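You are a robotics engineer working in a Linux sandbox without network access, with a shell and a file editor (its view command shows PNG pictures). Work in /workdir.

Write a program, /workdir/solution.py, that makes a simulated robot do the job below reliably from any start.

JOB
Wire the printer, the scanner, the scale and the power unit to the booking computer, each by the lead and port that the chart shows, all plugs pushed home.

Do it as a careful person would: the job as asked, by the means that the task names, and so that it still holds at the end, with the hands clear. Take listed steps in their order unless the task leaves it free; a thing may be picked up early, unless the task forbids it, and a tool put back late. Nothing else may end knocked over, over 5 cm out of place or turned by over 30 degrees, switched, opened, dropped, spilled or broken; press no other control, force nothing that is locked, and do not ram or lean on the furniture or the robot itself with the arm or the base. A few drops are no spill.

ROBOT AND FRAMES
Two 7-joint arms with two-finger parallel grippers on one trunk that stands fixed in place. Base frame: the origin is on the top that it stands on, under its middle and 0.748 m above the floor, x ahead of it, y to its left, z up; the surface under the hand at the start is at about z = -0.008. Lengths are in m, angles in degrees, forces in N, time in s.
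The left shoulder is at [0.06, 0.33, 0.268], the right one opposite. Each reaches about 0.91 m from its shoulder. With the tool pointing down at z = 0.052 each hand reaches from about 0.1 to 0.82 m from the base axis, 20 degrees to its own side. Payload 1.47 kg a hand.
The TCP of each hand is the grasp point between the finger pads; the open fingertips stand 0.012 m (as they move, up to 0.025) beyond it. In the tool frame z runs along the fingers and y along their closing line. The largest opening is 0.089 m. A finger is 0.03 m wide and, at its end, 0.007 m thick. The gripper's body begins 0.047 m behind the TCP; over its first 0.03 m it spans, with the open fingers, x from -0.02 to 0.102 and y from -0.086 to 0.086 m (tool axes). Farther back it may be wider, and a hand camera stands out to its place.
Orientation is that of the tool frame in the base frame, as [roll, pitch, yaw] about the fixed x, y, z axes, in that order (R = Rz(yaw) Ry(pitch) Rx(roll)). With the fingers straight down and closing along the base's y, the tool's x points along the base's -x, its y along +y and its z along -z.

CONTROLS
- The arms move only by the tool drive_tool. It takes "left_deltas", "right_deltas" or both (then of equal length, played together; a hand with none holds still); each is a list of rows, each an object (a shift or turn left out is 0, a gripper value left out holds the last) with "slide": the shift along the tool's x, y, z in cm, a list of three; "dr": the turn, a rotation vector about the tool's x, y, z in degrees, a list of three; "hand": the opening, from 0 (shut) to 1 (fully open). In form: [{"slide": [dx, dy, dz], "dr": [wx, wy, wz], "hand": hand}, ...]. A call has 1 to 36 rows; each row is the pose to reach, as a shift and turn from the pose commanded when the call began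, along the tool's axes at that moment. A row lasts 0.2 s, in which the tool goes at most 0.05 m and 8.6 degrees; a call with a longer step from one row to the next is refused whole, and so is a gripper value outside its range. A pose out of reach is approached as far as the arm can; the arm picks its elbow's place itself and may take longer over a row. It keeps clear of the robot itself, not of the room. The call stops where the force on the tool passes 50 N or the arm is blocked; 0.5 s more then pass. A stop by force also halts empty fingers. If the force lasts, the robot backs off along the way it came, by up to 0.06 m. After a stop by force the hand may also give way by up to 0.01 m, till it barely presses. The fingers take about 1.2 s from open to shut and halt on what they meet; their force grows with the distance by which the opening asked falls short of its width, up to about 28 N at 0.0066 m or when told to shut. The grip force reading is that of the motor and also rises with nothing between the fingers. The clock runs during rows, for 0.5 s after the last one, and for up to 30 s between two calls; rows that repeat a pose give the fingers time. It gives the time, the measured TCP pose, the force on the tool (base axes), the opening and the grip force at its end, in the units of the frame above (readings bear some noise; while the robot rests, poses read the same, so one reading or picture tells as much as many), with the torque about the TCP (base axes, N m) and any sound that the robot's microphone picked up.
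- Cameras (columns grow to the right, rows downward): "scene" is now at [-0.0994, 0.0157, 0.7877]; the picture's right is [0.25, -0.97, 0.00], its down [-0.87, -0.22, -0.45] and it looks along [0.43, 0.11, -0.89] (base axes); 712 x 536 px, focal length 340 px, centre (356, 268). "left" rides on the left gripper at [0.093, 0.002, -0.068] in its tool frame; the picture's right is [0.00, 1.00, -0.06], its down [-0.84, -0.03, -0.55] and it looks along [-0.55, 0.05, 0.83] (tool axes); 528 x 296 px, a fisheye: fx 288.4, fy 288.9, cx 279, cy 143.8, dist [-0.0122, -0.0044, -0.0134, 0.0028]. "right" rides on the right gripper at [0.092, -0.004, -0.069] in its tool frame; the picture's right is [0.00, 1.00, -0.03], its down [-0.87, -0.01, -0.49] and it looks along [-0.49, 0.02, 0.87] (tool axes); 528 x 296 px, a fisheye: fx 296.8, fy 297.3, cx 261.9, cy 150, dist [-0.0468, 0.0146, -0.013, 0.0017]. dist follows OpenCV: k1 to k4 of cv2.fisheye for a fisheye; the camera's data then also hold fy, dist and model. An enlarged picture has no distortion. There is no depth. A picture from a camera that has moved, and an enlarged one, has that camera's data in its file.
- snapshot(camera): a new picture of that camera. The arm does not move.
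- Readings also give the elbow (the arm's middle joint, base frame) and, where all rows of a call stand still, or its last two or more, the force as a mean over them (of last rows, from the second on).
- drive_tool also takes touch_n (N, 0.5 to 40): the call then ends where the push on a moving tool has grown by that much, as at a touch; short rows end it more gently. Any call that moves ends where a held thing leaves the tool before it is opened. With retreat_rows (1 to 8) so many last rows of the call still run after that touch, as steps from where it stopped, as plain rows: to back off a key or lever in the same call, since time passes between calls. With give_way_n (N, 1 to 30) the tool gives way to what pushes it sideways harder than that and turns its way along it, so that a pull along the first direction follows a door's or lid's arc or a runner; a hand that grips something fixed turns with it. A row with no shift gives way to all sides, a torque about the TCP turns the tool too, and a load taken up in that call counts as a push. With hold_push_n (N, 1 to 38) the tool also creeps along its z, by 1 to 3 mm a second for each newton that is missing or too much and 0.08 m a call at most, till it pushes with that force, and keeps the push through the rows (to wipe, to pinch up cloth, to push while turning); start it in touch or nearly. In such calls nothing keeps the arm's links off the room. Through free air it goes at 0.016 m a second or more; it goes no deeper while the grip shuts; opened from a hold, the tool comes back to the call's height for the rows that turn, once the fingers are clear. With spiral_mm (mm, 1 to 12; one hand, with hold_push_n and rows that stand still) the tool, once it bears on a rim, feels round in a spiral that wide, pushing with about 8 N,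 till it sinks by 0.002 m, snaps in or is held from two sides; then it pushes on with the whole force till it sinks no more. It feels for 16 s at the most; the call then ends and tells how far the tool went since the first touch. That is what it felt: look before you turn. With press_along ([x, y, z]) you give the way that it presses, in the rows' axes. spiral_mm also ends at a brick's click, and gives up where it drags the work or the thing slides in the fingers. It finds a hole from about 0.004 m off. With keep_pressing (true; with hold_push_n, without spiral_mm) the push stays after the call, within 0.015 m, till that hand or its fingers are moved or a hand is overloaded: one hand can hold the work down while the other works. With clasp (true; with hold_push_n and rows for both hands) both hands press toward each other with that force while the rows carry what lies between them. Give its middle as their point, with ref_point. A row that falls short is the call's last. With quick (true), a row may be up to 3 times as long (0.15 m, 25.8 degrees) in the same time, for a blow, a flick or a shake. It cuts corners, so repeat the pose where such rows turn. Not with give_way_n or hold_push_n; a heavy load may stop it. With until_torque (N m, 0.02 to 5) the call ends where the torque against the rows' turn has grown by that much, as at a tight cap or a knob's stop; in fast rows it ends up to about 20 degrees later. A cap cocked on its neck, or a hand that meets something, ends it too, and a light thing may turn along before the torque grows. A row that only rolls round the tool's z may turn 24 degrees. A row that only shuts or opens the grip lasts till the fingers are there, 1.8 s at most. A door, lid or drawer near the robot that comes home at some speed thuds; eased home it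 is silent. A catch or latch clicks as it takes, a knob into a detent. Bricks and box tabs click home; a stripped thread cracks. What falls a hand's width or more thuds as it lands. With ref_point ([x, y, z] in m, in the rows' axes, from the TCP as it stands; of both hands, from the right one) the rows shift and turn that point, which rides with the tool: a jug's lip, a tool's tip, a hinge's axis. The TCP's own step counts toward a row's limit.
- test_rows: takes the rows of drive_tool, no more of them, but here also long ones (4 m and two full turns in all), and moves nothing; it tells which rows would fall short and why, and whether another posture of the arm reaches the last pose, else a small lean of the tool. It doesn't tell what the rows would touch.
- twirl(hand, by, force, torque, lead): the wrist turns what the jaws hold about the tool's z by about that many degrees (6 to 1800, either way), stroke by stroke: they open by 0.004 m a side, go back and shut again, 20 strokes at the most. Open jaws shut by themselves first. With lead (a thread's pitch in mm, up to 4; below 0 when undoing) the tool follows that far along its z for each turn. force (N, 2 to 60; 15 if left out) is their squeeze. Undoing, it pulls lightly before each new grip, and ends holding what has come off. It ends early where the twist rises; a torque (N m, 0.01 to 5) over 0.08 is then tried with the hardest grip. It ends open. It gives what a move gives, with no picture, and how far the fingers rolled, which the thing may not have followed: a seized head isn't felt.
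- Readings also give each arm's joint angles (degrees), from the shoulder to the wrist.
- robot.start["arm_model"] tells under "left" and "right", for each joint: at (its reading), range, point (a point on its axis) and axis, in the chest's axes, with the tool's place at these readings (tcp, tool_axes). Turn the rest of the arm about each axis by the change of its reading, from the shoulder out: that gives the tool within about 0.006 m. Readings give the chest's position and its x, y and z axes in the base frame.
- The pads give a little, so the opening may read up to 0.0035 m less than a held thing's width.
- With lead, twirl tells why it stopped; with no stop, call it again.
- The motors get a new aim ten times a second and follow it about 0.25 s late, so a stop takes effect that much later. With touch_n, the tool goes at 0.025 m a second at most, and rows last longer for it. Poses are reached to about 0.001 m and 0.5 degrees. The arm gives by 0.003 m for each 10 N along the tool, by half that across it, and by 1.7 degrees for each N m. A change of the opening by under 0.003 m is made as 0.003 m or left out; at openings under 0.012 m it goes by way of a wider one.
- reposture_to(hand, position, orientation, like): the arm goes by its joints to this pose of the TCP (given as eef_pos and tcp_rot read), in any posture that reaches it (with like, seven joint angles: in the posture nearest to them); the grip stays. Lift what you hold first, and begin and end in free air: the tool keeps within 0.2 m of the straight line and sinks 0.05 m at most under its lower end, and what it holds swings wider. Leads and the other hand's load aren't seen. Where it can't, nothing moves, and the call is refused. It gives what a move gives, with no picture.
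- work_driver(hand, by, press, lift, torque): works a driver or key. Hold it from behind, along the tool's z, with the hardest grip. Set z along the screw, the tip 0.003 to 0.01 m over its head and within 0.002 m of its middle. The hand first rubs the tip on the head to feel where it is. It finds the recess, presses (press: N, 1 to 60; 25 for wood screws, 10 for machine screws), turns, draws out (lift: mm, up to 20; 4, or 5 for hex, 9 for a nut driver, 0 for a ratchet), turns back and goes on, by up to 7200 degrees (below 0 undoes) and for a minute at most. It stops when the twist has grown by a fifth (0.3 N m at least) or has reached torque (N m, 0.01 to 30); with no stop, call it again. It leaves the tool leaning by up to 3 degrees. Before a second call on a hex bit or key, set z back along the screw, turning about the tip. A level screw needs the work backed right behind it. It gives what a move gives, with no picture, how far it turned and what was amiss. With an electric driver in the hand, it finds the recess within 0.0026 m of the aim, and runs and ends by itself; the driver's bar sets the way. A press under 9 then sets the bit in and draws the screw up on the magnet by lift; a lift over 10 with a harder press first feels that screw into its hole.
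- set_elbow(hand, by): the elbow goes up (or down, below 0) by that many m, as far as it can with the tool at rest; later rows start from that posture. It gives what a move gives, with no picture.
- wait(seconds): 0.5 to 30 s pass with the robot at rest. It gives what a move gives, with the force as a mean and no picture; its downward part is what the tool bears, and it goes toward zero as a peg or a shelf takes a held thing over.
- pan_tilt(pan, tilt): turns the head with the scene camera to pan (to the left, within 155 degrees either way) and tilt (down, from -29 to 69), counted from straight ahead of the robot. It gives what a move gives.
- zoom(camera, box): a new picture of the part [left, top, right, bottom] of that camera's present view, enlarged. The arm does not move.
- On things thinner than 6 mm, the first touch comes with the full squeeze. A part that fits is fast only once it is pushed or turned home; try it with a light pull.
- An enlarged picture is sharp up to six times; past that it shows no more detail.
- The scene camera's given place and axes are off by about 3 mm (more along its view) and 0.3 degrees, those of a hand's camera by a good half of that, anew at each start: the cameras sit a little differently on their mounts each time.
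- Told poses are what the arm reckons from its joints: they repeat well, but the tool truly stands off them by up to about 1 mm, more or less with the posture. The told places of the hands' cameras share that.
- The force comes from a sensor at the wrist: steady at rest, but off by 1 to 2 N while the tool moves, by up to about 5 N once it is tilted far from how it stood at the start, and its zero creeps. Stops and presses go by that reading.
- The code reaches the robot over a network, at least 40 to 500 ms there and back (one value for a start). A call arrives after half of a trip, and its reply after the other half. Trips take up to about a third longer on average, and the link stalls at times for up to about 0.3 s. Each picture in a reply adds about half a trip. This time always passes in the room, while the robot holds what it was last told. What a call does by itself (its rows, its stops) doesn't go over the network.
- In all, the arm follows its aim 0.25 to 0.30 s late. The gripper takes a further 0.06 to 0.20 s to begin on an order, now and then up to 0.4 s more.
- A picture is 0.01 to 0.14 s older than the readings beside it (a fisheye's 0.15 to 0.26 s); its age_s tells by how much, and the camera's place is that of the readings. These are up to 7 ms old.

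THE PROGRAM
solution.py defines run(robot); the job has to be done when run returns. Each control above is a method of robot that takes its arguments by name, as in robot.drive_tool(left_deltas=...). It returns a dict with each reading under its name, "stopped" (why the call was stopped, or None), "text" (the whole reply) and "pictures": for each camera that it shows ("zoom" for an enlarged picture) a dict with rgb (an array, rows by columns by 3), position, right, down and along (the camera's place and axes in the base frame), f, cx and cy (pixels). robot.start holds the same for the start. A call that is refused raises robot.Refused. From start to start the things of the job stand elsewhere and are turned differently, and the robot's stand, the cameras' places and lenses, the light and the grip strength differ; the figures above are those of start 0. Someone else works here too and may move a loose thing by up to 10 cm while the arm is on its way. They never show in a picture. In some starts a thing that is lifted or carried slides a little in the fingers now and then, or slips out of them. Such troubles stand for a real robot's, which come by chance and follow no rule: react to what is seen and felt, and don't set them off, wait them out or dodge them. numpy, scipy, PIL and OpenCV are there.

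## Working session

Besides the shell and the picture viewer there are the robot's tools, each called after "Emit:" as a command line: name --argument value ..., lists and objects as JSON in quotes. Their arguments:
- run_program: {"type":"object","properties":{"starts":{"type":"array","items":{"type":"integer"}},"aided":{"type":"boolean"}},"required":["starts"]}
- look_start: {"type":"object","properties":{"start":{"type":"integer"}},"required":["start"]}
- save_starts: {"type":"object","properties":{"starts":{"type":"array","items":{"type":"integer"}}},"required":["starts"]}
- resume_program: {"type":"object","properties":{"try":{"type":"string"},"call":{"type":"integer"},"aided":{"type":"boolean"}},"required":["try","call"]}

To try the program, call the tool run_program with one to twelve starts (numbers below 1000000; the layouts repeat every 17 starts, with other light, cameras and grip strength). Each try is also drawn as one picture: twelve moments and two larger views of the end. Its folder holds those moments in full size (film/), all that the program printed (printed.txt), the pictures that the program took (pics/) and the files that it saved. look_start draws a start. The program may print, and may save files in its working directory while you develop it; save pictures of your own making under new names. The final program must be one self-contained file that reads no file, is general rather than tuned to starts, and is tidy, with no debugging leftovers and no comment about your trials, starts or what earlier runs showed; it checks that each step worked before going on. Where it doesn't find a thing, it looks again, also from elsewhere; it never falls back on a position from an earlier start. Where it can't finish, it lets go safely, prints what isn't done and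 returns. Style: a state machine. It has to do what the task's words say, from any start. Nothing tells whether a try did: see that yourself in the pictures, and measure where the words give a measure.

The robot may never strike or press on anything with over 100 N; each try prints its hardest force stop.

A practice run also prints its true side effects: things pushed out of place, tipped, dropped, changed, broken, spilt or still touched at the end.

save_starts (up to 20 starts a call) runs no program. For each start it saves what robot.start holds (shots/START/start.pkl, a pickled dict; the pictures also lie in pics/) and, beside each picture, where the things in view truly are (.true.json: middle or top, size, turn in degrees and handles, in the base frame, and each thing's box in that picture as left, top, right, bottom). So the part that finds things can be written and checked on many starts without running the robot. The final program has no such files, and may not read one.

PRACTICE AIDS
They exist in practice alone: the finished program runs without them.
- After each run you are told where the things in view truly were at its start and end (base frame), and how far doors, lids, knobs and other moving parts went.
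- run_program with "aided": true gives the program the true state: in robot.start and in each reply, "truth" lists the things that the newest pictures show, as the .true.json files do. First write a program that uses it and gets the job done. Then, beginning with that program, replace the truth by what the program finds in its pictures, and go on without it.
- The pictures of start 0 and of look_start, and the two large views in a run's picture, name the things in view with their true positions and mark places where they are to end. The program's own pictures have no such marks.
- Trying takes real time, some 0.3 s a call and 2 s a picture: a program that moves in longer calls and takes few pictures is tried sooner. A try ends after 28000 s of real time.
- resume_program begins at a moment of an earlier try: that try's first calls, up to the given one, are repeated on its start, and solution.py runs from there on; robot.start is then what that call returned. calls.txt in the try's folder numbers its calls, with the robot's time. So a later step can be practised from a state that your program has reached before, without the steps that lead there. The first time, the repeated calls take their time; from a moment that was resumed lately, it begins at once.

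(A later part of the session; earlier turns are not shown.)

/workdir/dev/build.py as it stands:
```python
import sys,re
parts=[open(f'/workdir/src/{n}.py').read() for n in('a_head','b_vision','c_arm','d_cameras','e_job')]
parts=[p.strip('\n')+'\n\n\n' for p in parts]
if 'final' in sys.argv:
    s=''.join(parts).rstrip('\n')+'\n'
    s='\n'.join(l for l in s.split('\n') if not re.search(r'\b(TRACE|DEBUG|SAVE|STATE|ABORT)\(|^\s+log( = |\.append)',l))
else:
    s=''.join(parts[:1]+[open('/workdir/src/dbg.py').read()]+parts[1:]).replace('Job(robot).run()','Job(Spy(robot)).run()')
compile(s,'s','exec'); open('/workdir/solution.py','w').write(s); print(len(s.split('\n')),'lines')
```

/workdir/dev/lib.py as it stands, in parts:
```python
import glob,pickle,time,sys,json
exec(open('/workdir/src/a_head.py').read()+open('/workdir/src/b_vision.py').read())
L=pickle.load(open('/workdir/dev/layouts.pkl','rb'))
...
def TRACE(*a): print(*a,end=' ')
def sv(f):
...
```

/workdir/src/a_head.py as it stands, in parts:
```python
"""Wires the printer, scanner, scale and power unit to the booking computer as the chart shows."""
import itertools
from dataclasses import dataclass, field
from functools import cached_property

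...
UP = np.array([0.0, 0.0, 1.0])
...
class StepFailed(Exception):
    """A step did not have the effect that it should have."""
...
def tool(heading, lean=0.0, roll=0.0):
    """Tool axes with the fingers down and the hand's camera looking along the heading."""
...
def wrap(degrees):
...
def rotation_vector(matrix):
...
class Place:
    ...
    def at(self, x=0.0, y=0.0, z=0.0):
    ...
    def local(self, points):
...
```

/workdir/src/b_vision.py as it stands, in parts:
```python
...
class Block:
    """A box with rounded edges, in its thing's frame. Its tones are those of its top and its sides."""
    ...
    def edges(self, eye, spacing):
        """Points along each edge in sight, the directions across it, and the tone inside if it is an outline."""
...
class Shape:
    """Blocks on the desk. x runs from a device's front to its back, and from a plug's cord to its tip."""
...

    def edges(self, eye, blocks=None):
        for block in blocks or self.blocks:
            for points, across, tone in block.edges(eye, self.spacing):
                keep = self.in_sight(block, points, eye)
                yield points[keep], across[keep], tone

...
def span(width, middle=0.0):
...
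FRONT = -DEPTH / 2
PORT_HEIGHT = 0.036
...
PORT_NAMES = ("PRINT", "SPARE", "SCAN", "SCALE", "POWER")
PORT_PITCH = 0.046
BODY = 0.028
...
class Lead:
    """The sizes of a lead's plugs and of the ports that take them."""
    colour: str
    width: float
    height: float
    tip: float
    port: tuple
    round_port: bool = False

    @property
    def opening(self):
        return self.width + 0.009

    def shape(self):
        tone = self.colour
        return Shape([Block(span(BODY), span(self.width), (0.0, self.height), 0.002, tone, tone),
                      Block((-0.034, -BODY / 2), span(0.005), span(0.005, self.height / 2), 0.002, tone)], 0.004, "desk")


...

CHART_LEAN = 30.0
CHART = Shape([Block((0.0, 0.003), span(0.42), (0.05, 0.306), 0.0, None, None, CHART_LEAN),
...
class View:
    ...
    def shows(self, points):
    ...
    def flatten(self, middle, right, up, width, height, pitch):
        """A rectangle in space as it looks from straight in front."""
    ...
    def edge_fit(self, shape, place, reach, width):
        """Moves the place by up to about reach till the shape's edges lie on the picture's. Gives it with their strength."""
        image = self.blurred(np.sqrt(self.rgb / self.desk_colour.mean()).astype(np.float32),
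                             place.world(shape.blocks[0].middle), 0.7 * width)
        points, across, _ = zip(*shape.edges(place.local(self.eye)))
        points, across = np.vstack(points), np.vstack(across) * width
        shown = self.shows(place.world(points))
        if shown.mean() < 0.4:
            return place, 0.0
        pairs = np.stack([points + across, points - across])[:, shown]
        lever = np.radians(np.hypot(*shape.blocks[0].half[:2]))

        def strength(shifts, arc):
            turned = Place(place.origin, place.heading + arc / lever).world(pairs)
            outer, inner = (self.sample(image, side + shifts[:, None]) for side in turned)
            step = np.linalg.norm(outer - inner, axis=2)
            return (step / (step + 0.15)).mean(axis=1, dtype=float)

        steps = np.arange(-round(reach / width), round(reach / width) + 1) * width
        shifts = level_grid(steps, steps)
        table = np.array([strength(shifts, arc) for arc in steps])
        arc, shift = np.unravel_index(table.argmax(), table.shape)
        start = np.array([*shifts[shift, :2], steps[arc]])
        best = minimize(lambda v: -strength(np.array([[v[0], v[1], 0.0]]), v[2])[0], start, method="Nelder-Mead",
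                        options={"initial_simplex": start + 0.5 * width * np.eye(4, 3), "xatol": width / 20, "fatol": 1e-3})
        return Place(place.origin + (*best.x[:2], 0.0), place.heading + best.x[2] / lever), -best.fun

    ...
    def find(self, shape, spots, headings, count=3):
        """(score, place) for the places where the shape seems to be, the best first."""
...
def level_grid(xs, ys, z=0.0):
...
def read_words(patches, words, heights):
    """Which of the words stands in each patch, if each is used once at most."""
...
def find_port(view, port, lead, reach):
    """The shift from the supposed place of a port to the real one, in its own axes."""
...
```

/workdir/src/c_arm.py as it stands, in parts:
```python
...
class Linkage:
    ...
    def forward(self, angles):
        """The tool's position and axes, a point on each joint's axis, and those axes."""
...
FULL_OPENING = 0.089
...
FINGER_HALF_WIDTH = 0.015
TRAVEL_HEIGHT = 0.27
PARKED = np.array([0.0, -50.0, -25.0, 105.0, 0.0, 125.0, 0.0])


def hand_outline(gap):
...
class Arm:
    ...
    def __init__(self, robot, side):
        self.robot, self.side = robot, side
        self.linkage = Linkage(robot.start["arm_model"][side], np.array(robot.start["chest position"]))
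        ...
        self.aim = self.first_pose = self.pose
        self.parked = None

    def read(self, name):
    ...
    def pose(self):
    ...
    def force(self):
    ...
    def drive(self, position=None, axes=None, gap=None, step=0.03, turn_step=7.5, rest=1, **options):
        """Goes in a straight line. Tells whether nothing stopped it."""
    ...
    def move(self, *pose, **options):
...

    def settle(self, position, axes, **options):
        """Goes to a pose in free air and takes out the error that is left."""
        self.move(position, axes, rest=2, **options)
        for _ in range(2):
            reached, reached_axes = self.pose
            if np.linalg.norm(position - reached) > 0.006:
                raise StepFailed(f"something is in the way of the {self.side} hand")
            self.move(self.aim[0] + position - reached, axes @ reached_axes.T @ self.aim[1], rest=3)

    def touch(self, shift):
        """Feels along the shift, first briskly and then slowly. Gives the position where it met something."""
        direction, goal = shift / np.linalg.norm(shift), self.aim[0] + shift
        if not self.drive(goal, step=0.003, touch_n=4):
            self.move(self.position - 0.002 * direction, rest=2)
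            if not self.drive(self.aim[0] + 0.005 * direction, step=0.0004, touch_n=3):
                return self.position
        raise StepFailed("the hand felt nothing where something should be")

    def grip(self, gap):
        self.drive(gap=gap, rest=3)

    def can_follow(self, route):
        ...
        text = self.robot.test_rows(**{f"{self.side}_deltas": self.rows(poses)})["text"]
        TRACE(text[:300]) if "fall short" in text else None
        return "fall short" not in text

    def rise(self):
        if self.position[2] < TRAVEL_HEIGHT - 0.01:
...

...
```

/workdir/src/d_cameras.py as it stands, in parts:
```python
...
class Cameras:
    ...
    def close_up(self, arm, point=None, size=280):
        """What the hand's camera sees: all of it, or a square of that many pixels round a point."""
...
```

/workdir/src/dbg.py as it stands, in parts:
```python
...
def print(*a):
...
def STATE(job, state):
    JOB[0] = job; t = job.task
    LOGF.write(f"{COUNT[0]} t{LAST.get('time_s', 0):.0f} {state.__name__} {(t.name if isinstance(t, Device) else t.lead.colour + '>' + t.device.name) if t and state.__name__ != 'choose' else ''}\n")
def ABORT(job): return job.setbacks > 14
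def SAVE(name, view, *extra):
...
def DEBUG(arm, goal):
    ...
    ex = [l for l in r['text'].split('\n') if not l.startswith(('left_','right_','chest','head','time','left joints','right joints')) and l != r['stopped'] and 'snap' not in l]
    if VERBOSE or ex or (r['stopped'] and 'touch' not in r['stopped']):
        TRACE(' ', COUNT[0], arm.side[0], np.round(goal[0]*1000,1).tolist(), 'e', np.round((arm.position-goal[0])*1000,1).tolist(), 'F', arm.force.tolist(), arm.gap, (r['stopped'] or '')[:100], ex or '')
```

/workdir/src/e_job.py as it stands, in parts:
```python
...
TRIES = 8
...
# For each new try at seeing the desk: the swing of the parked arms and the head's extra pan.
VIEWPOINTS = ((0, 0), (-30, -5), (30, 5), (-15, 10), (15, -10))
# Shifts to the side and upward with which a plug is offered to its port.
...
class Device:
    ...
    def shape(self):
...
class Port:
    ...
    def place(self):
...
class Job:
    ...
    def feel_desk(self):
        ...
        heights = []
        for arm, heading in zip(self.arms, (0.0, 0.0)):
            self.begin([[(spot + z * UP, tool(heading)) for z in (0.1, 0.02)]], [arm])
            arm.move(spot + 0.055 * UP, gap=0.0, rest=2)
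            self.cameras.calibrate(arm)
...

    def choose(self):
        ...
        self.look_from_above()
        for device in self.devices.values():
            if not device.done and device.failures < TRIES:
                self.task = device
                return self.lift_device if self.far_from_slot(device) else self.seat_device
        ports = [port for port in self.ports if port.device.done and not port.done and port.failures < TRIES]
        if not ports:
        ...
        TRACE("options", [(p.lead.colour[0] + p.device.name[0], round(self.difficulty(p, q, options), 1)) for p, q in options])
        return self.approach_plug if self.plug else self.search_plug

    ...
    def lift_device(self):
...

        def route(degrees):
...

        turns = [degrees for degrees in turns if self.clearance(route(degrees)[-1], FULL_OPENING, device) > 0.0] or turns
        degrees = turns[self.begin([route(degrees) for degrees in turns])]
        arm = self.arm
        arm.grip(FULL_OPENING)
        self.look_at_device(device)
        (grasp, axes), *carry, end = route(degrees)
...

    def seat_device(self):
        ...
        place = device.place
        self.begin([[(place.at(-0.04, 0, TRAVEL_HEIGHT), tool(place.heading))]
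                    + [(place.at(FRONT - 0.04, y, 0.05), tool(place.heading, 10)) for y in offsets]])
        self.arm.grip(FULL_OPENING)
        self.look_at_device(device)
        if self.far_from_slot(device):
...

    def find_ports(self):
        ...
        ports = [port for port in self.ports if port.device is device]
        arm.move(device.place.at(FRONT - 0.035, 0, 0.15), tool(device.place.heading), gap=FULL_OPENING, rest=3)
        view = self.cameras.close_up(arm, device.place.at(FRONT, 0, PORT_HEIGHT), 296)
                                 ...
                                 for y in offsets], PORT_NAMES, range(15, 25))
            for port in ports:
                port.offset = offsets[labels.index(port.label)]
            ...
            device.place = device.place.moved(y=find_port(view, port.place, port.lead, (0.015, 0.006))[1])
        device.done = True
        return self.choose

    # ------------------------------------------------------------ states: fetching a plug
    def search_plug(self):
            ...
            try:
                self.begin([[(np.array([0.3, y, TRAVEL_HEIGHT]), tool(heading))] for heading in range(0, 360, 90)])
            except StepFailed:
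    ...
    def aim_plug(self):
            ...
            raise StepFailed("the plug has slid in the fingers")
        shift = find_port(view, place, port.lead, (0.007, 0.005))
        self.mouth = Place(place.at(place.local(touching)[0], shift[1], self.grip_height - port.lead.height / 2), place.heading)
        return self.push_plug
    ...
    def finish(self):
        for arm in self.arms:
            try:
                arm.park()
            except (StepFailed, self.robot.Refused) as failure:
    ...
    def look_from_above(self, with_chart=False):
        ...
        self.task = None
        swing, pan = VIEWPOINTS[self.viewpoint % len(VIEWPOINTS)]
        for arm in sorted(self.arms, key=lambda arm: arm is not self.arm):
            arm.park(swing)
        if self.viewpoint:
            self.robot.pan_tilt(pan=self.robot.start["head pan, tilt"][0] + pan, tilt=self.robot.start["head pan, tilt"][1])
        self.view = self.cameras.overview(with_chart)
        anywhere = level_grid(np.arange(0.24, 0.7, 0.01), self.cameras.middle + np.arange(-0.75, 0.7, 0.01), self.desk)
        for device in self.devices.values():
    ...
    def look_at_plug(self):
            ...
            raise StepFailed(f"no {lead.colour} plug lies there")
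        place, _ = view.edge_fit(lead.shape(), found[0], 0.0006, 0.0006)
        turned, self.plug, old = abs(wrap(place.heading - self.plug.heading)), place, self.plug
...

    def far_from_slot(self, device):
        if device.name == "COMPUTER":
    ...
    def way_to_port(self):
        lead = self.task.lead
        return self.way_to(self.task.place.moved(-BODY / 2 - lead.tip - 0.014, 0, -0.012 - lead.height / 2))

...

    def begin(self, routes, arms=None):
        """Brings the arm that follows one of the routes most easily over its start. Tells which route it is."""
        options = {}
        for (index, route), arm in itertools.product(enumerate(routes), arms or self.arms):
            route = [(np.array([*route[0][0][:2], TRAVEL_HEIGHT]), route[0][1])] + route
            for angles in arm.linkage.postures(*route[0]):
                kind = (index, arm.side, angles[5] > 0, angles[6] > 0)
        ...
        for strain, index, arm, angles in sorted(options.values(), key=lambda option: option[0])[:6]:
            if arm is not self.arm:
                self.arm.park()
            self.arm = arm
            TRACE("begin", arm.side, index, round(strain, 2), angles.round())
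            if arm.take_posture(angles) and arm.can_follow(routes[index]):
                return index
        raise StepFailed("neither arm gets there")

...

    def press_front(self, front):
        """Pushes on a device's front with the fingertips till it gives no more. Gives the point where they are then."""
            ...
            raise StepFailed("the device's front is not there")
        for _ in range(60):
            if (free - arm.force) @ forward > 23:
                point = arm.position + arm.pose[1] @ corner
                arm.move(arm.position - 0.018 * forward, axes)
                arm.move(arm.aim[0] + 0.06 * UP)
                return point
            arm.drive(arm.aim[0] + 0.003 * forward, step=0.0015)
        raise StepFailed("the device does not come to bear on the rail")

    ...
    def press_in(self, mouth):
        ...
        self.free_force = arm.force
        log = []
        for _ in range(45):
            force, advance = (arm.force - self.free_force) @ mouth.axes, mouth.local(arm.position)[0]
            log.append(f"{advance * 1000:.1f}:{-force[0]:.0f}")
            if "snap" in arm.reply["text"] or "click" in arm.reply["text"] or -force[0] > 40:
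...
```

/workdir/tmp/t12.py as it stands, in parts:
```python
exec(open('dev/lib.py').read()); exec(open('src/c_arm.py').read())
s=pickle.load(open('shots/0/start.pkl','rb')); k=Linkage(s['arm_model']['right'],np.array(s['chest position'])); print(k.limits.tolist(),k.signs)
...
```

```bash
cd /workdir; cat > dev/ed.py <<'E'
class F:
    def __init__(s,n): s.p=f'/workdir/src/{n}.py'; s.s=open(s.p).read()
    def __enter__(s): return s
    def __exit__(s,*a):
        if a[0] is None: open(s.p,'w').write(s.s)
    def r(s,a,b):
        assert s.s.count(a)>=1,('missing',a); s.s=s.s.replace(a,b)
    def between(s,a,b,new):
        i=s.s.index(a); j=s.s.index(b,i+len(a)) if b else len(s.s); s.s=s.s[:i]+new+s.s[j:]
E
python - <<'E'
exec(open('/workdir/dev/ed.py').read())
with F('c_arm') as f:
    f.between('    def settle(','    def grip(','''    def settle(self, position, axes, **options):
        """Goes to a pose in free air and takes out the error that is left."""
        self.move(position, axes, rest=2, **options)
        for _ in range(2):
            reached, reached_axes = self.pose
            if np.linalg.norm(position - reached) > 0.006:
                raise StepFailed(f"something is in the way of the {self.side} hand")
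            if np.linalg.norm(position - reached) > 0.0003 or np.linalg.norm(rotation_vector(axes @ reached_axes.T)) > 0.3:
                self.move(self.aim[0] + position - reached, axes @ reached_axes.T @ self.aim[1], rest=2)

    def touch(self, shift):
        """Feels along the shift. Gives the position where the hand met something."""
        if self.drive(self.aim[0] + shift, step=0.0025, touch_n=4):
            raise StepFailed("the hand felt nothing where something should be")
        return self.position

''')
    f.between('    def rise(',None,'''    def over(self, position, axes):
        """A pose high over the desk and well within reach, near the one given."""
        outward = (position - self.linkage.shoulder)[:2]
        outward *= np.clip(np.linalg.norm(outward), 0.24, 0.52) / np.linalg.norm(outward)
        return np.array([*(self.linkage.shoulder[:2] + outward), TRAVEL_HEIGHT]), axes

    def rise(self):
        if self.position[2] < TRAVEL_HEIGHT - 0.01:
            for position in (self.aim[0] + 0.04 * UP, self.over(*self.aim)[0]):
                with suppress(StepFailed):
                    self.drive(position, rest=0)

    def swing_to(self, angles, splits=2):
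        """Goes by the joints, in halves if the way is too wide for one go. Tells whether it got there."""
        present = self.read("joint angles")
        if np.abs(present - angles).max() < 2:
            return True
        position, axes, _, _ = self.linkage.forward(angles)
        try:
            self.reply = self.robot.reposture_to(
                hand=self.side, position=position.tolist(), like=angles.tolist(),
                orientation=Rotation.from_matrix(axes).as_euler("xyz", degrees=True).tolist())
        except self.robot.Refused:
            TRACE("refused", self.side, present.round(), angles.round()) if not splits else None
            return splits > 0 and self.swing_to((present + angles) / 2, splits - 1) and self.swing_to(angles, splits - 1)
        self.aim = self.pose
        TRACE("posture", self.side, angles.round(), self.read("joint angles").round(), self.reply["stopped"]) if self.reply["stopped"] or np.abs(angles - self.read("joint angles")).max() > 12 else None
        return not self.reply["stopped"]

    def take_posture(self, angles):
        """Rises and goes to a posture. A wrist that has to turn over does so high up, where there is room."""
        self.rise()
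        ends = (self.read("joint angles"), angles)
        stops = [np.r_[TURNING, (end[4], -85, 0) if end[5] < 0 else PARKED[4:]] for end in ends]
        return all(self.swing_to(stop) for stop in stops * int(abs(stops[0][4] - stops[1][4]) > 90) + [angles])

    def park(self, swing=0.0):
        """Folds the arm up out of the head's view, swung inward about its base by so many degrees."""
        if not self.take_posture(PARKED + swing * np.eye(7)[0]):
            raise StepFailed(f"the {self.side} arm does not get out of the way")
''')
    f.r('        self.parked = None\n','')
    f.r('125.0, 0.0])\n','125.0, 0.0])\nTURNING = np.array([10.0, -50.0, 0.0, 110.0])\n')
    f.r('TRAVEL_HEIGHT = 0.27\n','TRAVEL_HEIGHT = 0.27\nLOOKING_HEIGHT = 0.145\n')
with F('a_head') as f: f.r('import itertools\n','import itertools\nfrom contextlib import suppress\n')
with F('dbg') as f: f.r("'touch' not in r","'as much as was asked' not in r"); f.r("t{LAST.get('time_s', 0):.0f} ","t{LAST.get('time_s', 0):.0f} ")
with F('b_vision') as f:
    f.r('''    tip: float
    port''','''    tip: float
    tip_size: tuple
    port''')
    f.between('        tone = self.colour','CHART_LEAN =','''        level, colour = self.height / 2, self.colour
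        return Shape([Block(span(BODY), span(self.width), (0.0, self.height), 0.002, colour, colour),
                      Block((-0.034, -BODY / 2), span(0.0055), span(0.0055, level), 0.002, colour),
                      Block((BODY / 2, BODY / 2 + self.tip), span(self.tip_size[0]), span(self.tip_size[1], level), 0.0, None)],
                     0.004, "desk")


LEADS = {lead.colour: lead for lead in (
    Lead("WHITE", 0.018, 0.011, 0.009, (0.012, 0.0045), (0.0144, 0.0067)),
    Lead("ORANGE", 0.018, 0.011, 0.009, (0.012, 0.0045), (0.0144, 0.0067)),
    Lead("YELLOW", 0.017, 0.014, 0.013, (0.0117, 0.008), (0.014, 0.0104)),
    Lead("BLACK", 0.013, 0.013, 0.010, (0.005, 0.005), (0.0077, 0.0077), True))}

''')
    f.r('''        points, across, _ = zip(*shape.edges(place.local(self.eye)))''','''        points, across, _ = zip(*shape.edges(place.local(self.eye), spacing=min(shape.spacing, 3 * width)))''')
    f.r('def edges(self, eye, blocks=None):','def edges(self, eye, blocks=None, spacing=None):'); f.r('block.edges(eye, self.spacing)','block.edges(eye, spacing or self.spacing)')
with F('e_job') as f:
    f.r('''            route = [(np.array([*route[0][0][:2], TRAVEL_HEIGHT]), route[0][1])] + route
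''','''            route = [arm.over(*route[0])] + route
''')
    f.r('''        options = {}
''','''        routes = [[(np.array([*route[0][0][:2], height]), route[0][1])] + route for route in routes]
        options = {}
''')
    f.r('def begin(self, routes, arms=None):','def begin(self, routes, height=LOOKING_HEIGHT, arms=None):')
    f.r('''                return index
''','''                arm.move(*routes[index][0], gap=FULL_OPENING * (1 if height > LOOKING_HEIGHT else 0.5), rest=2)
                return index
''')
    f.r('''            if arm is not self.arm:
                self.arm.park()
''','''            if arm is not self.arm:
                self.park(self.arm)
''')
    f.r('''        for arm, heading in zip(self.arms, (0.0, 0.0)):
            self.begin([[(spot + z * UP, tool(heading)) for z in (0.1, 0.02)]], [arm])
''','''        for arm in self.arms:
            self.begin([[(spot + 0.02 * UP, tool(0))]], arms=[arm])
''')
    f.r('''for degrees in turns])]
        arm = self.arm
        arm.grip(FULL_OPENING)
''','''for degrees in turns], TRAVEL_HEIGHT)]
        arm = self.arm
''')
    f.r('''        self.begin([[(place.at(-0.04, 0, TRAVEL_HEIGHT), tool(place.heading))]
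                    + [(place.at(FRONT - 0.04, y, 0.05), tool(place.heading, 10)) for y in offsets]])
        self.arm.grip(FULL_OPENING)
''','''        self.begin([[(place.at(-0.04, 0, 0.25), tool(place.heading))]
                    + [(place.at(FRONT - 0.04, y, 0.05), tool(place.heading, 10)) for y in offsets]], TRAVEL_HEIGHT)
''')
    f.r('''for heading in range(0, 360, 90)])''','''for heading in range(0, 360, 90)], TRAVEL_HEIGHT)''')
    f.r('''            self.arm.grip(FULL_OPENING)
''','')
    f.r('''        swing, pan = VIEWPOINTS[self.viewpoint % len(VIEWPOINTS)]
        for arm in sorted(self.arms, key=lambda arm: arm is not self.arm):
            arm.park(swing)
        if self.viewpoint:
            self.robot.pan_tilt(pan=self.robot.start["head pan, tilt"][0] + pan, tilt=self.robot.start["head pan, tilt"][1])
''','''        for arm in sorted(self.arms, key=lambda arm: arm is not self.arm):
            self.park(arm)
        if self.viewpoint:
            pan, tilt = self.robot.start["head pan, tilt"]
            self.robot.pan_tilt(pan=pan + VIEWPOINTS[self.viewpoint % len(VIEWPOINTS)][1], tilt=tilt)
''')
    f.r('((0, 0), (-30, -5), (30, 5), (-15, 10), (15, -10))','((0, 0), (-15, -5), (20, 5), (-10, 10), (35, -10))')
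    f.r('''    def press_front(self, front):''','''    def park(self, arm):
        """Where the work lies far to an arm's own side, that arm swings out to keep the chart in sight."""
        aside = np.clip(100 * self.cameras.middle * np.sign(arm.linkage.shoulder[1]) - 10, 0, 30)
        arm.park(VIEWPOINTS[self.viewpoint % len(VIEWPOINTS)][0] - aside)

    def press_front(self, front):''')
    f.between('        arm.move(device.place.at(FRONT - 0.035','            for port in ports:','''        arm.move(device.place.at(FRONT - 0.055, 0, 0.165), tool(device.place.heading), gap=FULL_OPENING, rest=3)
        view = self.cameras.close_up(arm, device.place.at(FRONT, 0, PORT_HEIGHT), 296)
        if device.name == "COMPUTER" and not any(port.done for port in ports):
            offsets = PORT_PITCH * np.arange(2, -3, -1)
            labels = read_words([view.flatten(device.place.at(FRONT, y, 0.053), -device.place.axes[:, 1], UP, 0.06, 0.02, 0.0004)
                                 for y in offsets], PORT_NAMES, range(15, 25))
''')
    f.r('''        device.done = True
        return self.choose
''','''        device.done = True
        return self.next_device() or self.choose
''')
    f.r('''        for device in self.devices.values():
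            if not device.done and device.failures < TRIES:
                self.task = device
                return self.lift_device if self.far_from_slot(device) else self.seat_device
''','''        if state := self.next_device():
            return state
''')
    f.r('''    def far_from_slot(self''','''    def next_device(self):
        """Takes up a device that does not stand against the rail yet, if there is one, and gives the state for it."""
        for device in self.devices.values():
            if not device.done and device.failures < TRIES:
                self.task = device
                return self.lift_device if self.far_from_slot(device) else self.seat_device
        return None

    def far_from_slot(self''')
    f.r('''            if (free - arm.force) @ forward > 23:
                point = arm.position + arm.pose[1] @ corner
''','''            point = arm.position + arm.pose[1] @ corner
            in_line = self.devices["COMPUTER"].done and self.row.local(point)[0] > FRONT - 0.001
            log.append(f"{front.local(point)[0] * 1000:.1f}:{(free - arm.force) @ forward:.0f}")
            if (free - arm.force) @ forward > (23 if in_line else 32):
                TRACE("press", " ".join(log))
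''')
    f.r('''        for _ in range(60):''','''        log = []
        for _ in range(60):''')
    f.r('''        shift = find_port(view, place, port.lead, (0.007, 0.005))
''','''        shift = find_port(view, place, port.lead, (0.007, 0.005)) if view.shows(place.at(z=0.003)) else np.zeros(3)
''')
    f.r('-0.012 - lead.height / 2))','-0.010 - lead.height / 2))')
    f.r('''log.append(f"{advance * 1000:.1f}:{-force[0]:.0f}")''','''log.append(f"{advance * 1000:.1f}:{-force[0]:.0f}"); PUSHLOG(self, mouth, force)''')
with F('dbg') as f:
    f.r('def ABORT','''PUSHF = open('push.txt', 'w')
def PUSHLOG(job, mouth, force):
    a = job.arm; PUSHF.write(f"{COUNT[0]} {(mouth.local(a.position)*1e3).round(1)} F{force.round(1)} M{(a.read('moment')@mouth.axes).round(2)} r{(rotation_vector(a.pose[1]@tool(mouth.heading).T)@mouth.axes).round(1)}\\n"); PUSHF.flush()
def ABORT''')
E
python dev/build.py; cat > tmp/t13.py <<'E'
exec(open('dev/lib.py').read())
for f in sorted(glob.glob(sys.argv[1])):
    v,(c,o,h),tr=sv(f); sh=LEADS[c].shape(); st=np.arange(-.012,.0121,.003)
    r=v.find(sh,o+level_grid(st,st),[h]); 
    if not r: print(f,c,'none'); continue
    p,_=v.edge_fit(sh,r[0][1],.0021,.0007); t=min([t for t in tr if 'plug' in t['name']],key=lambda t:np.linalg.norm(o-t['centre']))
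    print(f[-20:-9],c,round(r[0][0],2),((p.local(t['centre'])-[(LEADS[c].tip-.01)/2,0,0])*1e3).round(1),round(wrap(t['yaw']+90-p.heading),1))
E
python tmp/t13.py 'runs/015*/*_plug.pkl'; sed -i 's/found\[0\], 0.0006, 0.0006)/found[0], 0.0021, 0.0007)/' src/e_job.py; python dev/build.py
```

```text
1442 lines
tart22/0544 ORANGE 0.6 [0.7 0.1 6. ] 0.1
tart22/0604 BLACK 0.56 [ 0.1 -1.7  7. ] 0.8
tart22/0674 YELLOW 0.57 [ 0.5 -1.6  8. ] 0.1
tart22/0701 YELLOW 0.6 [ 0.3 -1.6  8. ] 0.3
tart22/0785 WHITE 0.45 [1.  0.6 6. ] 1.2
tart22/0811 WHITE 0.47 [0.5 0.1 6. ] -0.2
1442 lines
```

Emit:
run_program --starts '[31,23,24,17]' --aided true

```text
start 31: the program ran to its end; ended at 1453 s after 832 calls; force stops 0; side effects: none; picture: runs/016_start31/film.png
truly, at the start (base frame, m): white lead middle [0.172, 0.155, -0.002]; white plug middle [0.188, 0.374, -0.001], turned 18.0 degrees; white plug middle [0.125, -0.057, -0.001], turned -156.0 degrees; orange lead middle [0.228, 0.104, -0.003]; orange plug middle [0.164, 0.305, -0.001], turned 18.0 degrees; orange plug middle [0.291, -0.098, -0.001], turned -162.0 degrees; yellow lead middle [0.384, -0.148, -0.003]; yellow plug middle [0.383, 0.056, 0.001], turned 0.0 degrees; yellow plug middle [0.386, -0.351, 0.001], turned -180.0 degrees; black lead middle [0.286, -0.12, -0.003]; black plug middle [0.315, 0.124, 0.0], turned 6.0 degrees; black plug middle [0.249, -0.362, 0.0], turned 162.0 degrees; desk scanner middle [0.454, 0.212, 0.077], turned -91.0 degrees; desk scale middle [0.457, -0.202, 0.029], turned -89.0 degrees; wiring chart middle [0.632, -0.059, 0.126], turned -88.0 degrees; booking computer middle [0.465, 0.02, 0.026], turned -88.0 degrees
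truly, at the end (base frame, m): white lead middle [0.248, 0.255, 0.003]; white plug middle [0.186, 0.472, -0.001], turned 7.0 degrees; white plug middle [0.393, 0.109, 0.029], turned -88.0 degrees; orange lead middle [0.317, 0.072, 0.019]; orange plug middle [0.388, 0.21, 0.029], turned -87.0 degrees; orange plug middle [0.396, 0.016, 0.029], turned -86.0 degrees; yellow lead middle [0.304, -0.117, 0.012]; yellow plug middle [0.4, -0.028, 0.03], turned -88.0 degrees; yellow plug middle [0.407, -0.206, 0.03], turned -88.0 degrees; black lead middle [0.297, -0.214, 0.008]; black plug middle [0.4, -0.075, 0.03], turned -88.0 degrees; black plug middle [0.411, -0.353, 0.029], turned -89.0 degrees
228 ORANGE>SCANNER shift_plug: neither arm gets there
307 YELLOW>SCALE draw_plug_out: the right arm was stopped: stopped in row 4 (right hand): the force on the tool changed by as much as was asked; th
347 ORANGE>SCANNER shift_plug: neither arm gets there
357 WHITE>PRINTER approach_plug: no WHITE plug lies there
374 WHITE>PRINTER approach_plug: the WHITE plug lies otherwise than it seemed
452 YELLOW>SCALE draw_plug_out: the right arm was stopped: stopped in row 4 (right hand): the force on the tool changed by as much as was asked; th
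604 WHITE>PRINTER shift_plug: no WHITE plug lies there
817 WHITE>PRINTER shift_plug: neither arm gets there
822 WHITE>PRINTER shift_plug: neither arm gets there
827 WHITE>PRINTER shift_plug: neither arm gets there
832  Not done: the WHITE lead at the PRINTER.

start 23: the program ran to its end; ended at 2324 s after 1246 calls; force stops 0; side effects: none; picture: runs/016_start23/film.png
truly, at the start (base frame, m): white lead middle [0.21, 0.262, -0.001]; white plug middle [0.298, 0.469, 0.002], turned -5.0 degrees; white plug middle [0.194, 0.047, 0.002], turned -160.0 degrees; orange lead middle [0.33, 0.303, -0.001]; orange plug middle [0.339, 0.514, 0.002], turned -2.0 degrees; orange plug middle [0.321, 0.092, 0.002], turned 178.0 degrees; yellow lead middle [0.31, -0.024, 0.0]; yellow plug middle [0.291, 0.178, 0.003], turned 8.0 degrees; yellow plug middle [0.371, -0.213, 0.003], turned -144.0 degrees; black lead middle [0.267, 0.039, 0.0]; black plug middle [0.249, 0.285, 0.003], turned 7.0 degrees; black plug middle [0.284, -0.206, 0.003], turned -168.0 degrees; desk scanner middle [0.41, 0.331, 0.079], turned -83.0 degrees; desk scale middle [0.49, -0.083, 0.032], turned -86.0 degrees; wiring chart middle [0.647, 0.079, 0.129], turned -85.0 degrees; booking computer middle [0.466, 0.134, 0.028], turned -86.0 degrees
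truly, at the end (base frame, m): white lead middle [0.286, 0.322, 0.01]; white plug middle [0.38, 0.455, 0.032], turned -85.0 degrees; white plug middle [0.378, 0.208, 0.032], turned -80.0 degrees; orange lead middle [0.323, 0.177, 0.016]; orange plug middle [0.39, 0.316, 0.032], turned -81.0 degrees; orange plug middle [0.393, 0.118, 0.031], turned -85.0 degrees; yellow lead middle [0.33, 0.051, 0.021]; yellow plug middle [0.306, 0.232, 0.015], turned 2.0 degrees; yellow plug middle [0.423, -0.088, 0.032], turned -86.0 degrees; black lead middle [0.308, -0.103, 0.01]; black plug middle [0.41, 0.026, 0.032], turned -80.0 degrees; black plug middle [0.431, -0.231, 0.032], turned -85.0 degrees
311 YELLOW>SCALE fetch_plug: the plug is not squarely in the fingers
424 ORANGE>SCANNER release_plug: the plug does not hold in its port
498 YELLOW>SCALE fetch_plug: the right arm was stopped: stopped in row 3 (right hand): the held thing left the tool; the commanded pose is now the 
815 YELLOW>COMPUTER aim_plug: the plug has slid in the fingers
857 YELLOW>COMPUTER aim_plug: the plug has slid in the fingers
935 YELLOW>COMPUTER fetch_plug: the left arm was stopped: stopped in row 3 (left hand): the force on the tool changed by as much as was asked; the com
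954 SCANNER lift_device: the SCANNER is no longer there
1016 YELLOW>COMPUTER fetch_plug: the plug is not squarely in the fingers
1154 YELLOW>COMPUTER push_plug: the plug does not go into its port
1198 YELLOW>COMPUTER aim_plug: the plug has slid in the fingers
1219 YELLOW>COMPUTER approach_plug: no YELLOW plug lies there
1237 YELLOW>COMPUTER shift_plug: no YELLOW plug lies there
1246  Not done: the YELLOW lead at the COMPUTER.

start 24: the program ran to its end; ended at 1240 s after 820 calls; force stops 0; side effects: none; picture: runs/016_start24/film.png
truly, at the start (base frame, m): white lead middle [0.224, -0.473, 0.002]; white plug middle [0.246, -0.249, 0.005], turned -5.0 degrees; white plug middle [0.107, -0.646, 0.005], turned 104.0 degrees; orange lead middle [0.289, -0.226, 0.003]; orange plug middle [0.302, -0.028, 0.005], turned -17.0 degrees; orange plug middle [0.328, -0.418, 0.005], turned 179.0 degrees; yellow lead middle [0.194, -0.473, 0.003]; yellow plug middle [0.282, -0.3, 0.006], turned -31.0 degrees; yellow plug middle [0.209, -0.657, 0.006], turned -147.0 degrees; black lead middle [0.354, -0.42, 0.003]; black plug middle [0.348, -0.173, 0.006], turned 1.0 degrees; black plug middle [0.36, -0.667, 0.006], turned -179.0 degrees; waybill printer middle [0.435, -0.103, 0.055], turned -86.0 degrees; desk scanner middle [0.434, -0.251, 0.082], turned -96.0 degrees; orange t-shirt middle [0.388, 0.294, 0.001], its own corners (two of the hem, then the upper outer ends) [[0.156, 0.461, 0.001], [0.155, 0.128, 0.002], [0.502, 0.041, 0.002], [0.503, 0.546, 0.002]], the middle of its top edge [0.59, 0.293, 0.001], 100% lying open
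truly, at the end (base frame, m): white lead middle [0.265, -0.227, 0.017]; white plug middle [0.371, -0.103, 0.035], turned -90.0 degrees; white plug middle [0.37, -0.344, 0.035], turned -90.0 degrees; orange lead middle [0.276, -0.353, 0.015]; orange plug middle [0.37, -0.25, 0.035], turned -89.0 degrees; orange plug middle [0.369, -0.436, 0.034], turned -88.0 degrees; yellow lead middle [0.272, -0.565, 0.015]; yellow plug middle [0.372, -0.482, 0.035], turned -91.0 degrees; yellow plug middle [0.372, -0.658, 0.035], turned -90.0 degrees; black lead middle [0.308, -0.377, 0.016]; black plug middle [0.369, -0.527, 0.035], turned -92.0 degrees; black plug middle [0.376, -0.403, 0.006], turned -40.0 degrees
318 BLACK>POWER UNIT draw_plug_out: no BLACK plug lies there
386 BLACK>POWER UNIT draw_plug_out: the BLACK plug lies otherwise than it seemed
618 WHITE>COMPUTER approach_plug: no WHITE plug lies there
635 BLACK>POWER UNIT draw_plug_out: the BLACK plug lies otherwise than it seemed
656 WHITE>COMPUTER approach_plug: no WHITE plug lies there
675 BLACK>POWER UNIT shift_plug: the BLACK plug lies otherwise than it seemed
696 WHITE>COMPUTER draw_plug_out: no WHITE plug lies there
709 BLACK>POWER UNIT draw_plug_out: the BLACK plug lies otherwise than it seemed
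734 WHITE>COMPUTER approach_plug: no WHITE plug lies there
820  Not done: the BLACK lead at the POWER UNIT.

start 17: the program ran to its end; ended at 1644 s after 1140 calls; force stops 0; side effects: none; picture: runs/016_start17/film.png
truly, at the start (base frame, m): white lead middle [0.203, 0.299, -0.005]; white plug middle [0.209, 0.526, -0.003], turned -9.0 degrees; white plug middle [0.258, 0.104, -0.003], turned -110.0 degrees; orange lead middle [0.247, 0.226, -0.004]; orange plug middle [0.299, 0.388, -0.003], turned -63.0 degrees; orange plug middle [0.302, 0.031, -0.003], turned -173.0 degrees; yellow lead middle [0.353, -0.036, -0.005]; yellow plug middle [0.37, 0.167, -0.001], turned -5.0 degrees; yellow plug middle [0.335, -0.239, -0.001], turned 175.0 degrees; black lead middle [0.161, -0.043, -0.005]; black plug middle [0.144, 0.191, -0.002], turned -8.0 degrees; black plug middle [0.287, -0.236, -0.002], turned -128.0 degrees; wiring chart middle [0.637, 0.001, 0.124], turned -87.0 degrees; booking computer middle [0.469, 0.112, 0.024], turned -87.0 degrees; desk scale middle [0.454, -0.111, 0.027], turned -86.0 degrees; desk scanner middle [0.403, 0.295, 0.075], turned -85.0 degrees
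truly, at the end (base frame, m): white lead middle [0.293, 0.322, 0.008]; white plug middle [0.401, 0.44, 0.028], turned -89.0 degrees; white plug middle [0.404, 0.203, 0.027], turned -89.0 degrees; orange lead middle [0.317, 0.179, 0.007]; orange plug middle [0.403, 0.302, 0.028], turned -89.0 degrees; orange plug middle [0.405, 0.11, 0.027], turned -88.0 degrees; yellow lead middle [0.319, -0.02, 0.008]; yellow plug middle [0.408, 0.065, 0.028], turned -90.0 degrees; yellow plug middle [0.407, -0.113, 0.027], turned -90.0 degrees; black lead middle [0.297, -0.116, 0.013]; black plug middle [0.406, 0.019, 0.027], turned -89.0 degrees; black plug middle [0.41, -0.25, 0.029], turned -89.0 degrees
361 YELLOW>SCALE fetch_plug: the fingers do not get down beside the plug
381 YELLOW>SCALE fetch_plug: the fingers do not get down beside the plug
507 BLACK>COMPUTER release_plug: the plug does not hold in its port
541 YELLOW>SCALE fetch_plug: the fingers do not get down beside the plug
1072 YELLOW>SCALE fetch_plug: the fingers do not get down beside the plug
1140  All plugs are home.
```

```bash
cd /workdir; cat > dev/lg.py <<'E'
# lg.py rundir [from to] : compact log
import sys,re,glob
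d=glob.glob(f'/workdir/runs/{sys.argv[1]}_start{sys.argv[2]}')[0]; a,b=(int(sys.argv[3]),int(sys.argv[4])) if len(sys.argv)>3 else (0,1e9)
out=''; on=False; last=''
for l in open(d+'/log.txt'):
    l=l.rstrip()
    if l[0].isdigit():
        w=l.split(); on=a<=int(w[0])<=b; t=' '.join(w[3:])
        if on:
            if w[2]=='choose': last=''
            elif w[2]!='recover' and t!=last: out+=f'\n{w[0]} {w[1]} {t}: '; last=t
            if w[2] in('draw_plug_out','shift_plug','search_plug','lift_device'): out+=w[2].split('_')[0].upper()+' '
    elif on and not re.match(r'\s+(options|words|in at 0.0 0.0|pull)',l):
        l=re.sub(r'\s+',' ',l).replace('[ ','[').replace(' ]',']').replace("('truth', array(","T").strip()
        if l.startswith('push') and len(l)>70: w=l.split(); l=' '.join(w[:1]+w[3:-5:3]+w[-5:])
        if l.startswith('blocked'): l='blk '+l.split()[-1]
        if l.startswith('press'): w=l.split(); l=' '.join(w[:2]+w[-2:])
        if l.startswith('begin'): w=l.split(); l=f"{w[1][0].upper()}{w[3]}{'f' if float(w[-2])<0 else ''}"
        if 'fall short' in l: l='short:'+l.split('short:')[1][:60]
        out+=l[:110]+' | '
print(out)
E
python dev/lg.py 016 17 130 1200
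```

```text
137 t211 SCANNER: port 0.71 [0. 0. -2.6] | 
139 t212 PRINTER: LIFT L0.01 | look PRINTER [-9. 1.6] 0.6 | L0.16 | look PRINTER [0.6 -1.2] 0.5 | press 0.2:1 4.4:21 4.3:28 | seated PRINTER [-0. 328.8 0.] 0.87 | port 0.95 [0. -0.2 -2.4] | 
179 t275 POWER UNIT: LIFT R0.0 | look POWER UNIT [0.7 2.3] -0.8 | R0.35 | look POWER UNIT [-4.1 -0.4] -0.2 | press 2.2:0 8.6:19 8.7:27 | seated POWER UNIT [-0.4 -360.4 0.] 0.87 | port 0.89 [0. 0.2 -2.8] | 
227 t341 BLACK>POWER UNIT: L0.13 | plug [-1.9 -1.1] 1.0 T[-0.9, 0.9, 6.9]), 0.3, 90) | clutter 0.0 tips 1.4 [-0.1 0.1 -0.5] | gap 0.0128 [-0.1 0. -0.6] | gap 0.0132 [-0.3 0.4 -0.8] | stands out 4.6 | port 1.0 [0. -2.2 -2.6] | push 0.5:0 1.4:6 4.1:8 5.0:11 8.0:12 9.6:12 [9.6 1.3 -0.3] | 
285 t425 ORANGE>SCANNER: L1.54 | plug [-6.2 -0.2] 0.2 T[-0.9, 0.2, 5.9]), 1.0, 90) | clutter 0.0 tips 1.3 [0.1 0.5 -0.4] | gap 0.0181 [0.2 0.6 -0.2] | gap 0.0181 [-0.1 0.6 -0.7] | stands out 4.5 | port 1.0 [0. -0.6 -3.] | blk 0.2:11 | push 0.2:3 2.5:8 3.9:12 5.1:18 5.4:21 9.2:18 [9.2 1.4 -1.5] | 
349 t515 YELLOW>SCALE: R0.32 | plug [-3.4 -1.8] 0.7 T[3.9, -1.2, 7.9]), 0.8, 90) | clutter 0.08 tips 17.2 [0.9 -0.2 2.1] | !!! fetch_plug: the fingers do not get down beside the plug | 
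369 t545 YELLOW>SCALE: R0.32 | plug [-3.6 -1.7] 0.4 T[4. , -0.5, 7.9]), 0.6, 90) | clutter 0.08 tips 13.4 [0. 0. 0.1] | !!! fetch_plug: the fingers do not get down beside the plug | 
389 t575 WHITE>PRINTER: SEARCH L0.01 | L0.0 | L2.52f | plug [1.5 1.4] 1.2 T[-0.7, 0.6, 5.9]), 0.7, 90) | clutter 0.0 tips 1.4 [0.2 0.3 -0.6] | gap 0.0181 [0. 0.4 -0.7] | gap 0.0181 [-0.1 0.2 -0.9] | stands out 5.0 | port 0.99 [0. -0.2 -2.6] | push 0.5:2 1.9:8 4.0:13 4.8:20 4.8:22 9.5:15 [9.5 1.9 0.2] | 
460 t683 BLACK>COMPUTER: L2.0f | plug [0.1 2.3] 1.0 T[0.4, 1.3, 6.9]), 0.9, 90) | clutter 0.0 tips 1.6 [0.3 0.1 -0.7] | gap 0.0128 [0.2 0.2 -0.7] | gap 0.0132 [0.3 0.4 -0.8] | stands out 4.1 | port 1.0 [0. -0.2 -2.2] | push 0.6:-0 3.7:5 6.8:7 8.0:7 [8. 0.9 0.1] | !!! release_plug: the plug does not hold in its port | HEARD ['heard: pop'] | 508 l [381.5, 18.5, 47.5] e [-0.2, -0.3, -0.1] F [0.4, 0.2, -0.9] 0.0128 ['heard: pop'] | 
529 t793 YELLOW>SCALE: R0.33 | plug [-3.8 -1.4] 1.2 T[4. , -1.5, 7.9]), 1.1, 90) | clutter 0.04 tips 13.9 [0. -0.2 1.5] | !!! fetch_plug: the fingers do not get down beside the plug | 
549 t823 WHITE>COMPUTER: R0.1 | plug [-5.2 -1.4] 0.5 T[1.9, -1. , 5.9]), -0.2, 90) | clutter 0.17 tips 5.7 [0.3 -0.5 -0.6] | gap 0.0181 [0.1 -0.6 -0.4] | gap 0.0181 [0.1 -0.4 -0.8] | stands out 7.5 | port 0.96 [0. 2.8 -0.4] | push 0.4:2 2.2:5 2.9:10 4.3:13 5.2:17 8.8:13 [8.8 -0.5 -0.6] | 
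609 t908 ORANGE>COMPUTER: R0.1 | plug [-4.4 -2.2] 0.1 T[1.4, -1.2, 5.9]), 0.5, 90) | clutter 0.0 tips 1.1 [0.1 -0.3 -0.4] | gap 0.0181 [0.1 -0.3 -0.4] | gap 0.0181 [0.2 -0.2 -0.8] | stands out 10.7 | port 0.51 [0. 2.8 -1.8] | push 0.6:1 2.4:6 3.5:11 4.8:15 9.0:16 9.1:18 13.0:15 [13. -2.2 -0.3] | moved COMPUTER Place(origin=array([0.47518843, 0.11123689, -0.00885]), heading=0.8668151992191895) Place(origi | 
671 t993 COMPUTER: R0.03 | look COMPUTER [-7.1 38.6] 0.2 | press -17.4:1 -17.7:30 -17.9:34 | press 2.7:1 2.9:31 2.7:36 | press -17.2:1 -17.4:30 -17.5:34 | seated COMPUTER [0. 0. 0.] 8.8 | port 0.8 [0. 6.6 1.6] | moved COMPUTER Place(origin=array([0.46508601, 0.11879155, -0.00885]), heading=8.798240018269695) Place(origin | 
725 t1067 COMPUTER: L0.0 | look COMPUTER [-5.8 -1.3] -0.1 | press 0.6:1 0.7:31 0.8:36 | press 1.9:1 1.8:30 1.8:34 | press 0.6:1 0.7:32 0.6:37 | seated COMPUTER [0. 0. 0.] 0.76 | port 0.83 [0. 0.4 -2.2] | moved COMPUTER Place(origin=array([0.47532194, 0.11108558, -0.00885]), heading=0.7610618924292822) Place(origi | 
774 t1133 COMPUTER: L0.03 | look COMPUTER [-5.5 35.7] -0.2 | press 0.5:1 0.4:27 0.4:33 | press 1.5:1 1.7:30 1.7:36 | press 0.3:1 0.3:27 0.3:33 | seated COMPUTER [0. 0. 0.] 0.83 | port 0.84 [0. 0.2 -2.2] | 
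821 t1197 YELLOW>COMPUTER: DRAW R0.01 | plug [-0.8 7.5] 0.0 T[1.8, -2.2, 7.9]), 1.0, 90) | moved COMPUTER Place(origin=array([0.47525261, 0.11096225, -0.00885]), heading=0.8299457046245209) Place(origi | 
838 t1228 COMPUTER: R0.01 | look COMPUTER [-7.5 30.6] 0.1 | press -16.7:0 -17.0:31 -16.9:35 | press 3.1:0 3.1:32 3.1:36 | press -16.7:1 -17.2:30 -17.0:36 | seated COMPUTER [0. 0. 0.] 8.76 | port 0.7 [0. 7. 2.2] | moved COMPUTER Place(origin=array([0.46497146, 0.11921392, -0.00885]), heading=8.764966787885584) Place(origin | 
892 t1298 COMPUTER: L0.0 | look COMPUTER [-5.7 -1.2] -0.1 | press 0.8:1 0.7:31 0.5:37 | press 1.7:1 1.7:31 1.6:35 | press 0.7:1 0.7:27 0.6:34 | seated COMPUTER [0. 0. 0.] 0.8 | port 0.85 [0. -0.2 -2.6] | 
940 t1366 YELLOW>COMPUTER: L0.01 | plug [-0.3 3.5] 0.6 T[1.6, 1.5, 7.9]), 1.2, 90) | clutter 0.0 tips 1.6 [0.6 -0.1 -0.5] | gap 0.0172 [0.7 0. -0.4] | gap 0.0172 [0.2 0.3 -0.6] | stands out 4.5 | port 1.0 [0. -0.2 -2.8] | push 0.2:0 3.3:5 6.6:6 7.6:11 8.8:17 9.0:19 12.8:14 [12.8 1.2 0.2] | 
999 t1447 BLACK>COMPUTER: L1.99f | plug [-0. 2.3] 0.7 T[0.4, 1.3, 6.9]), 1.2, 90) | clutter 0.0 tips 1.1 [0.3 0. -0.3] | gap 0.0132 [0.3 0.2 -0.4] | gap 0.0132 [0.2 0.1 -0.8] | stands out 3.8 | port 1.0 [0. -0.6 -2.2] | push 1.2:3 4.3:5 6.6:7 8.2:7 [8.2 1.4 0.2] | 
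1060 t1537 YELLOW>SCALE: R0.33 | plug [-3.7 -1.7] 0.9 T[3.5, -1.1, 7.9]), 0.5, 90) | clutter 0.0 tips 13.0 [1.5 -0.4 -0.4] | !!! fetch_plug: the fingers do not get down beside the plug | 
1080 t1563 YELLOW>SCALE: R0.34 | plug [-3.7 -1.5] 0.4 T[4.5, -1. , 7.9]), 0.4, 90) | clutter 0.0 tips 1.4 [1.4 -0.4 -1.] | gap 0.0172 [1.2 -0.6 -0.7] | gap 0.0172 [1.5 -0.5 -1.2] | stands out 7.2 | port 0.93 [0. 0.4 0.2] | push 1.2:-0 3.5:5 7.2:6 8.2:12 9.5:18 14.3:10 [14.3 1.2 -0.1] | !!! All plugs are home. | 
```

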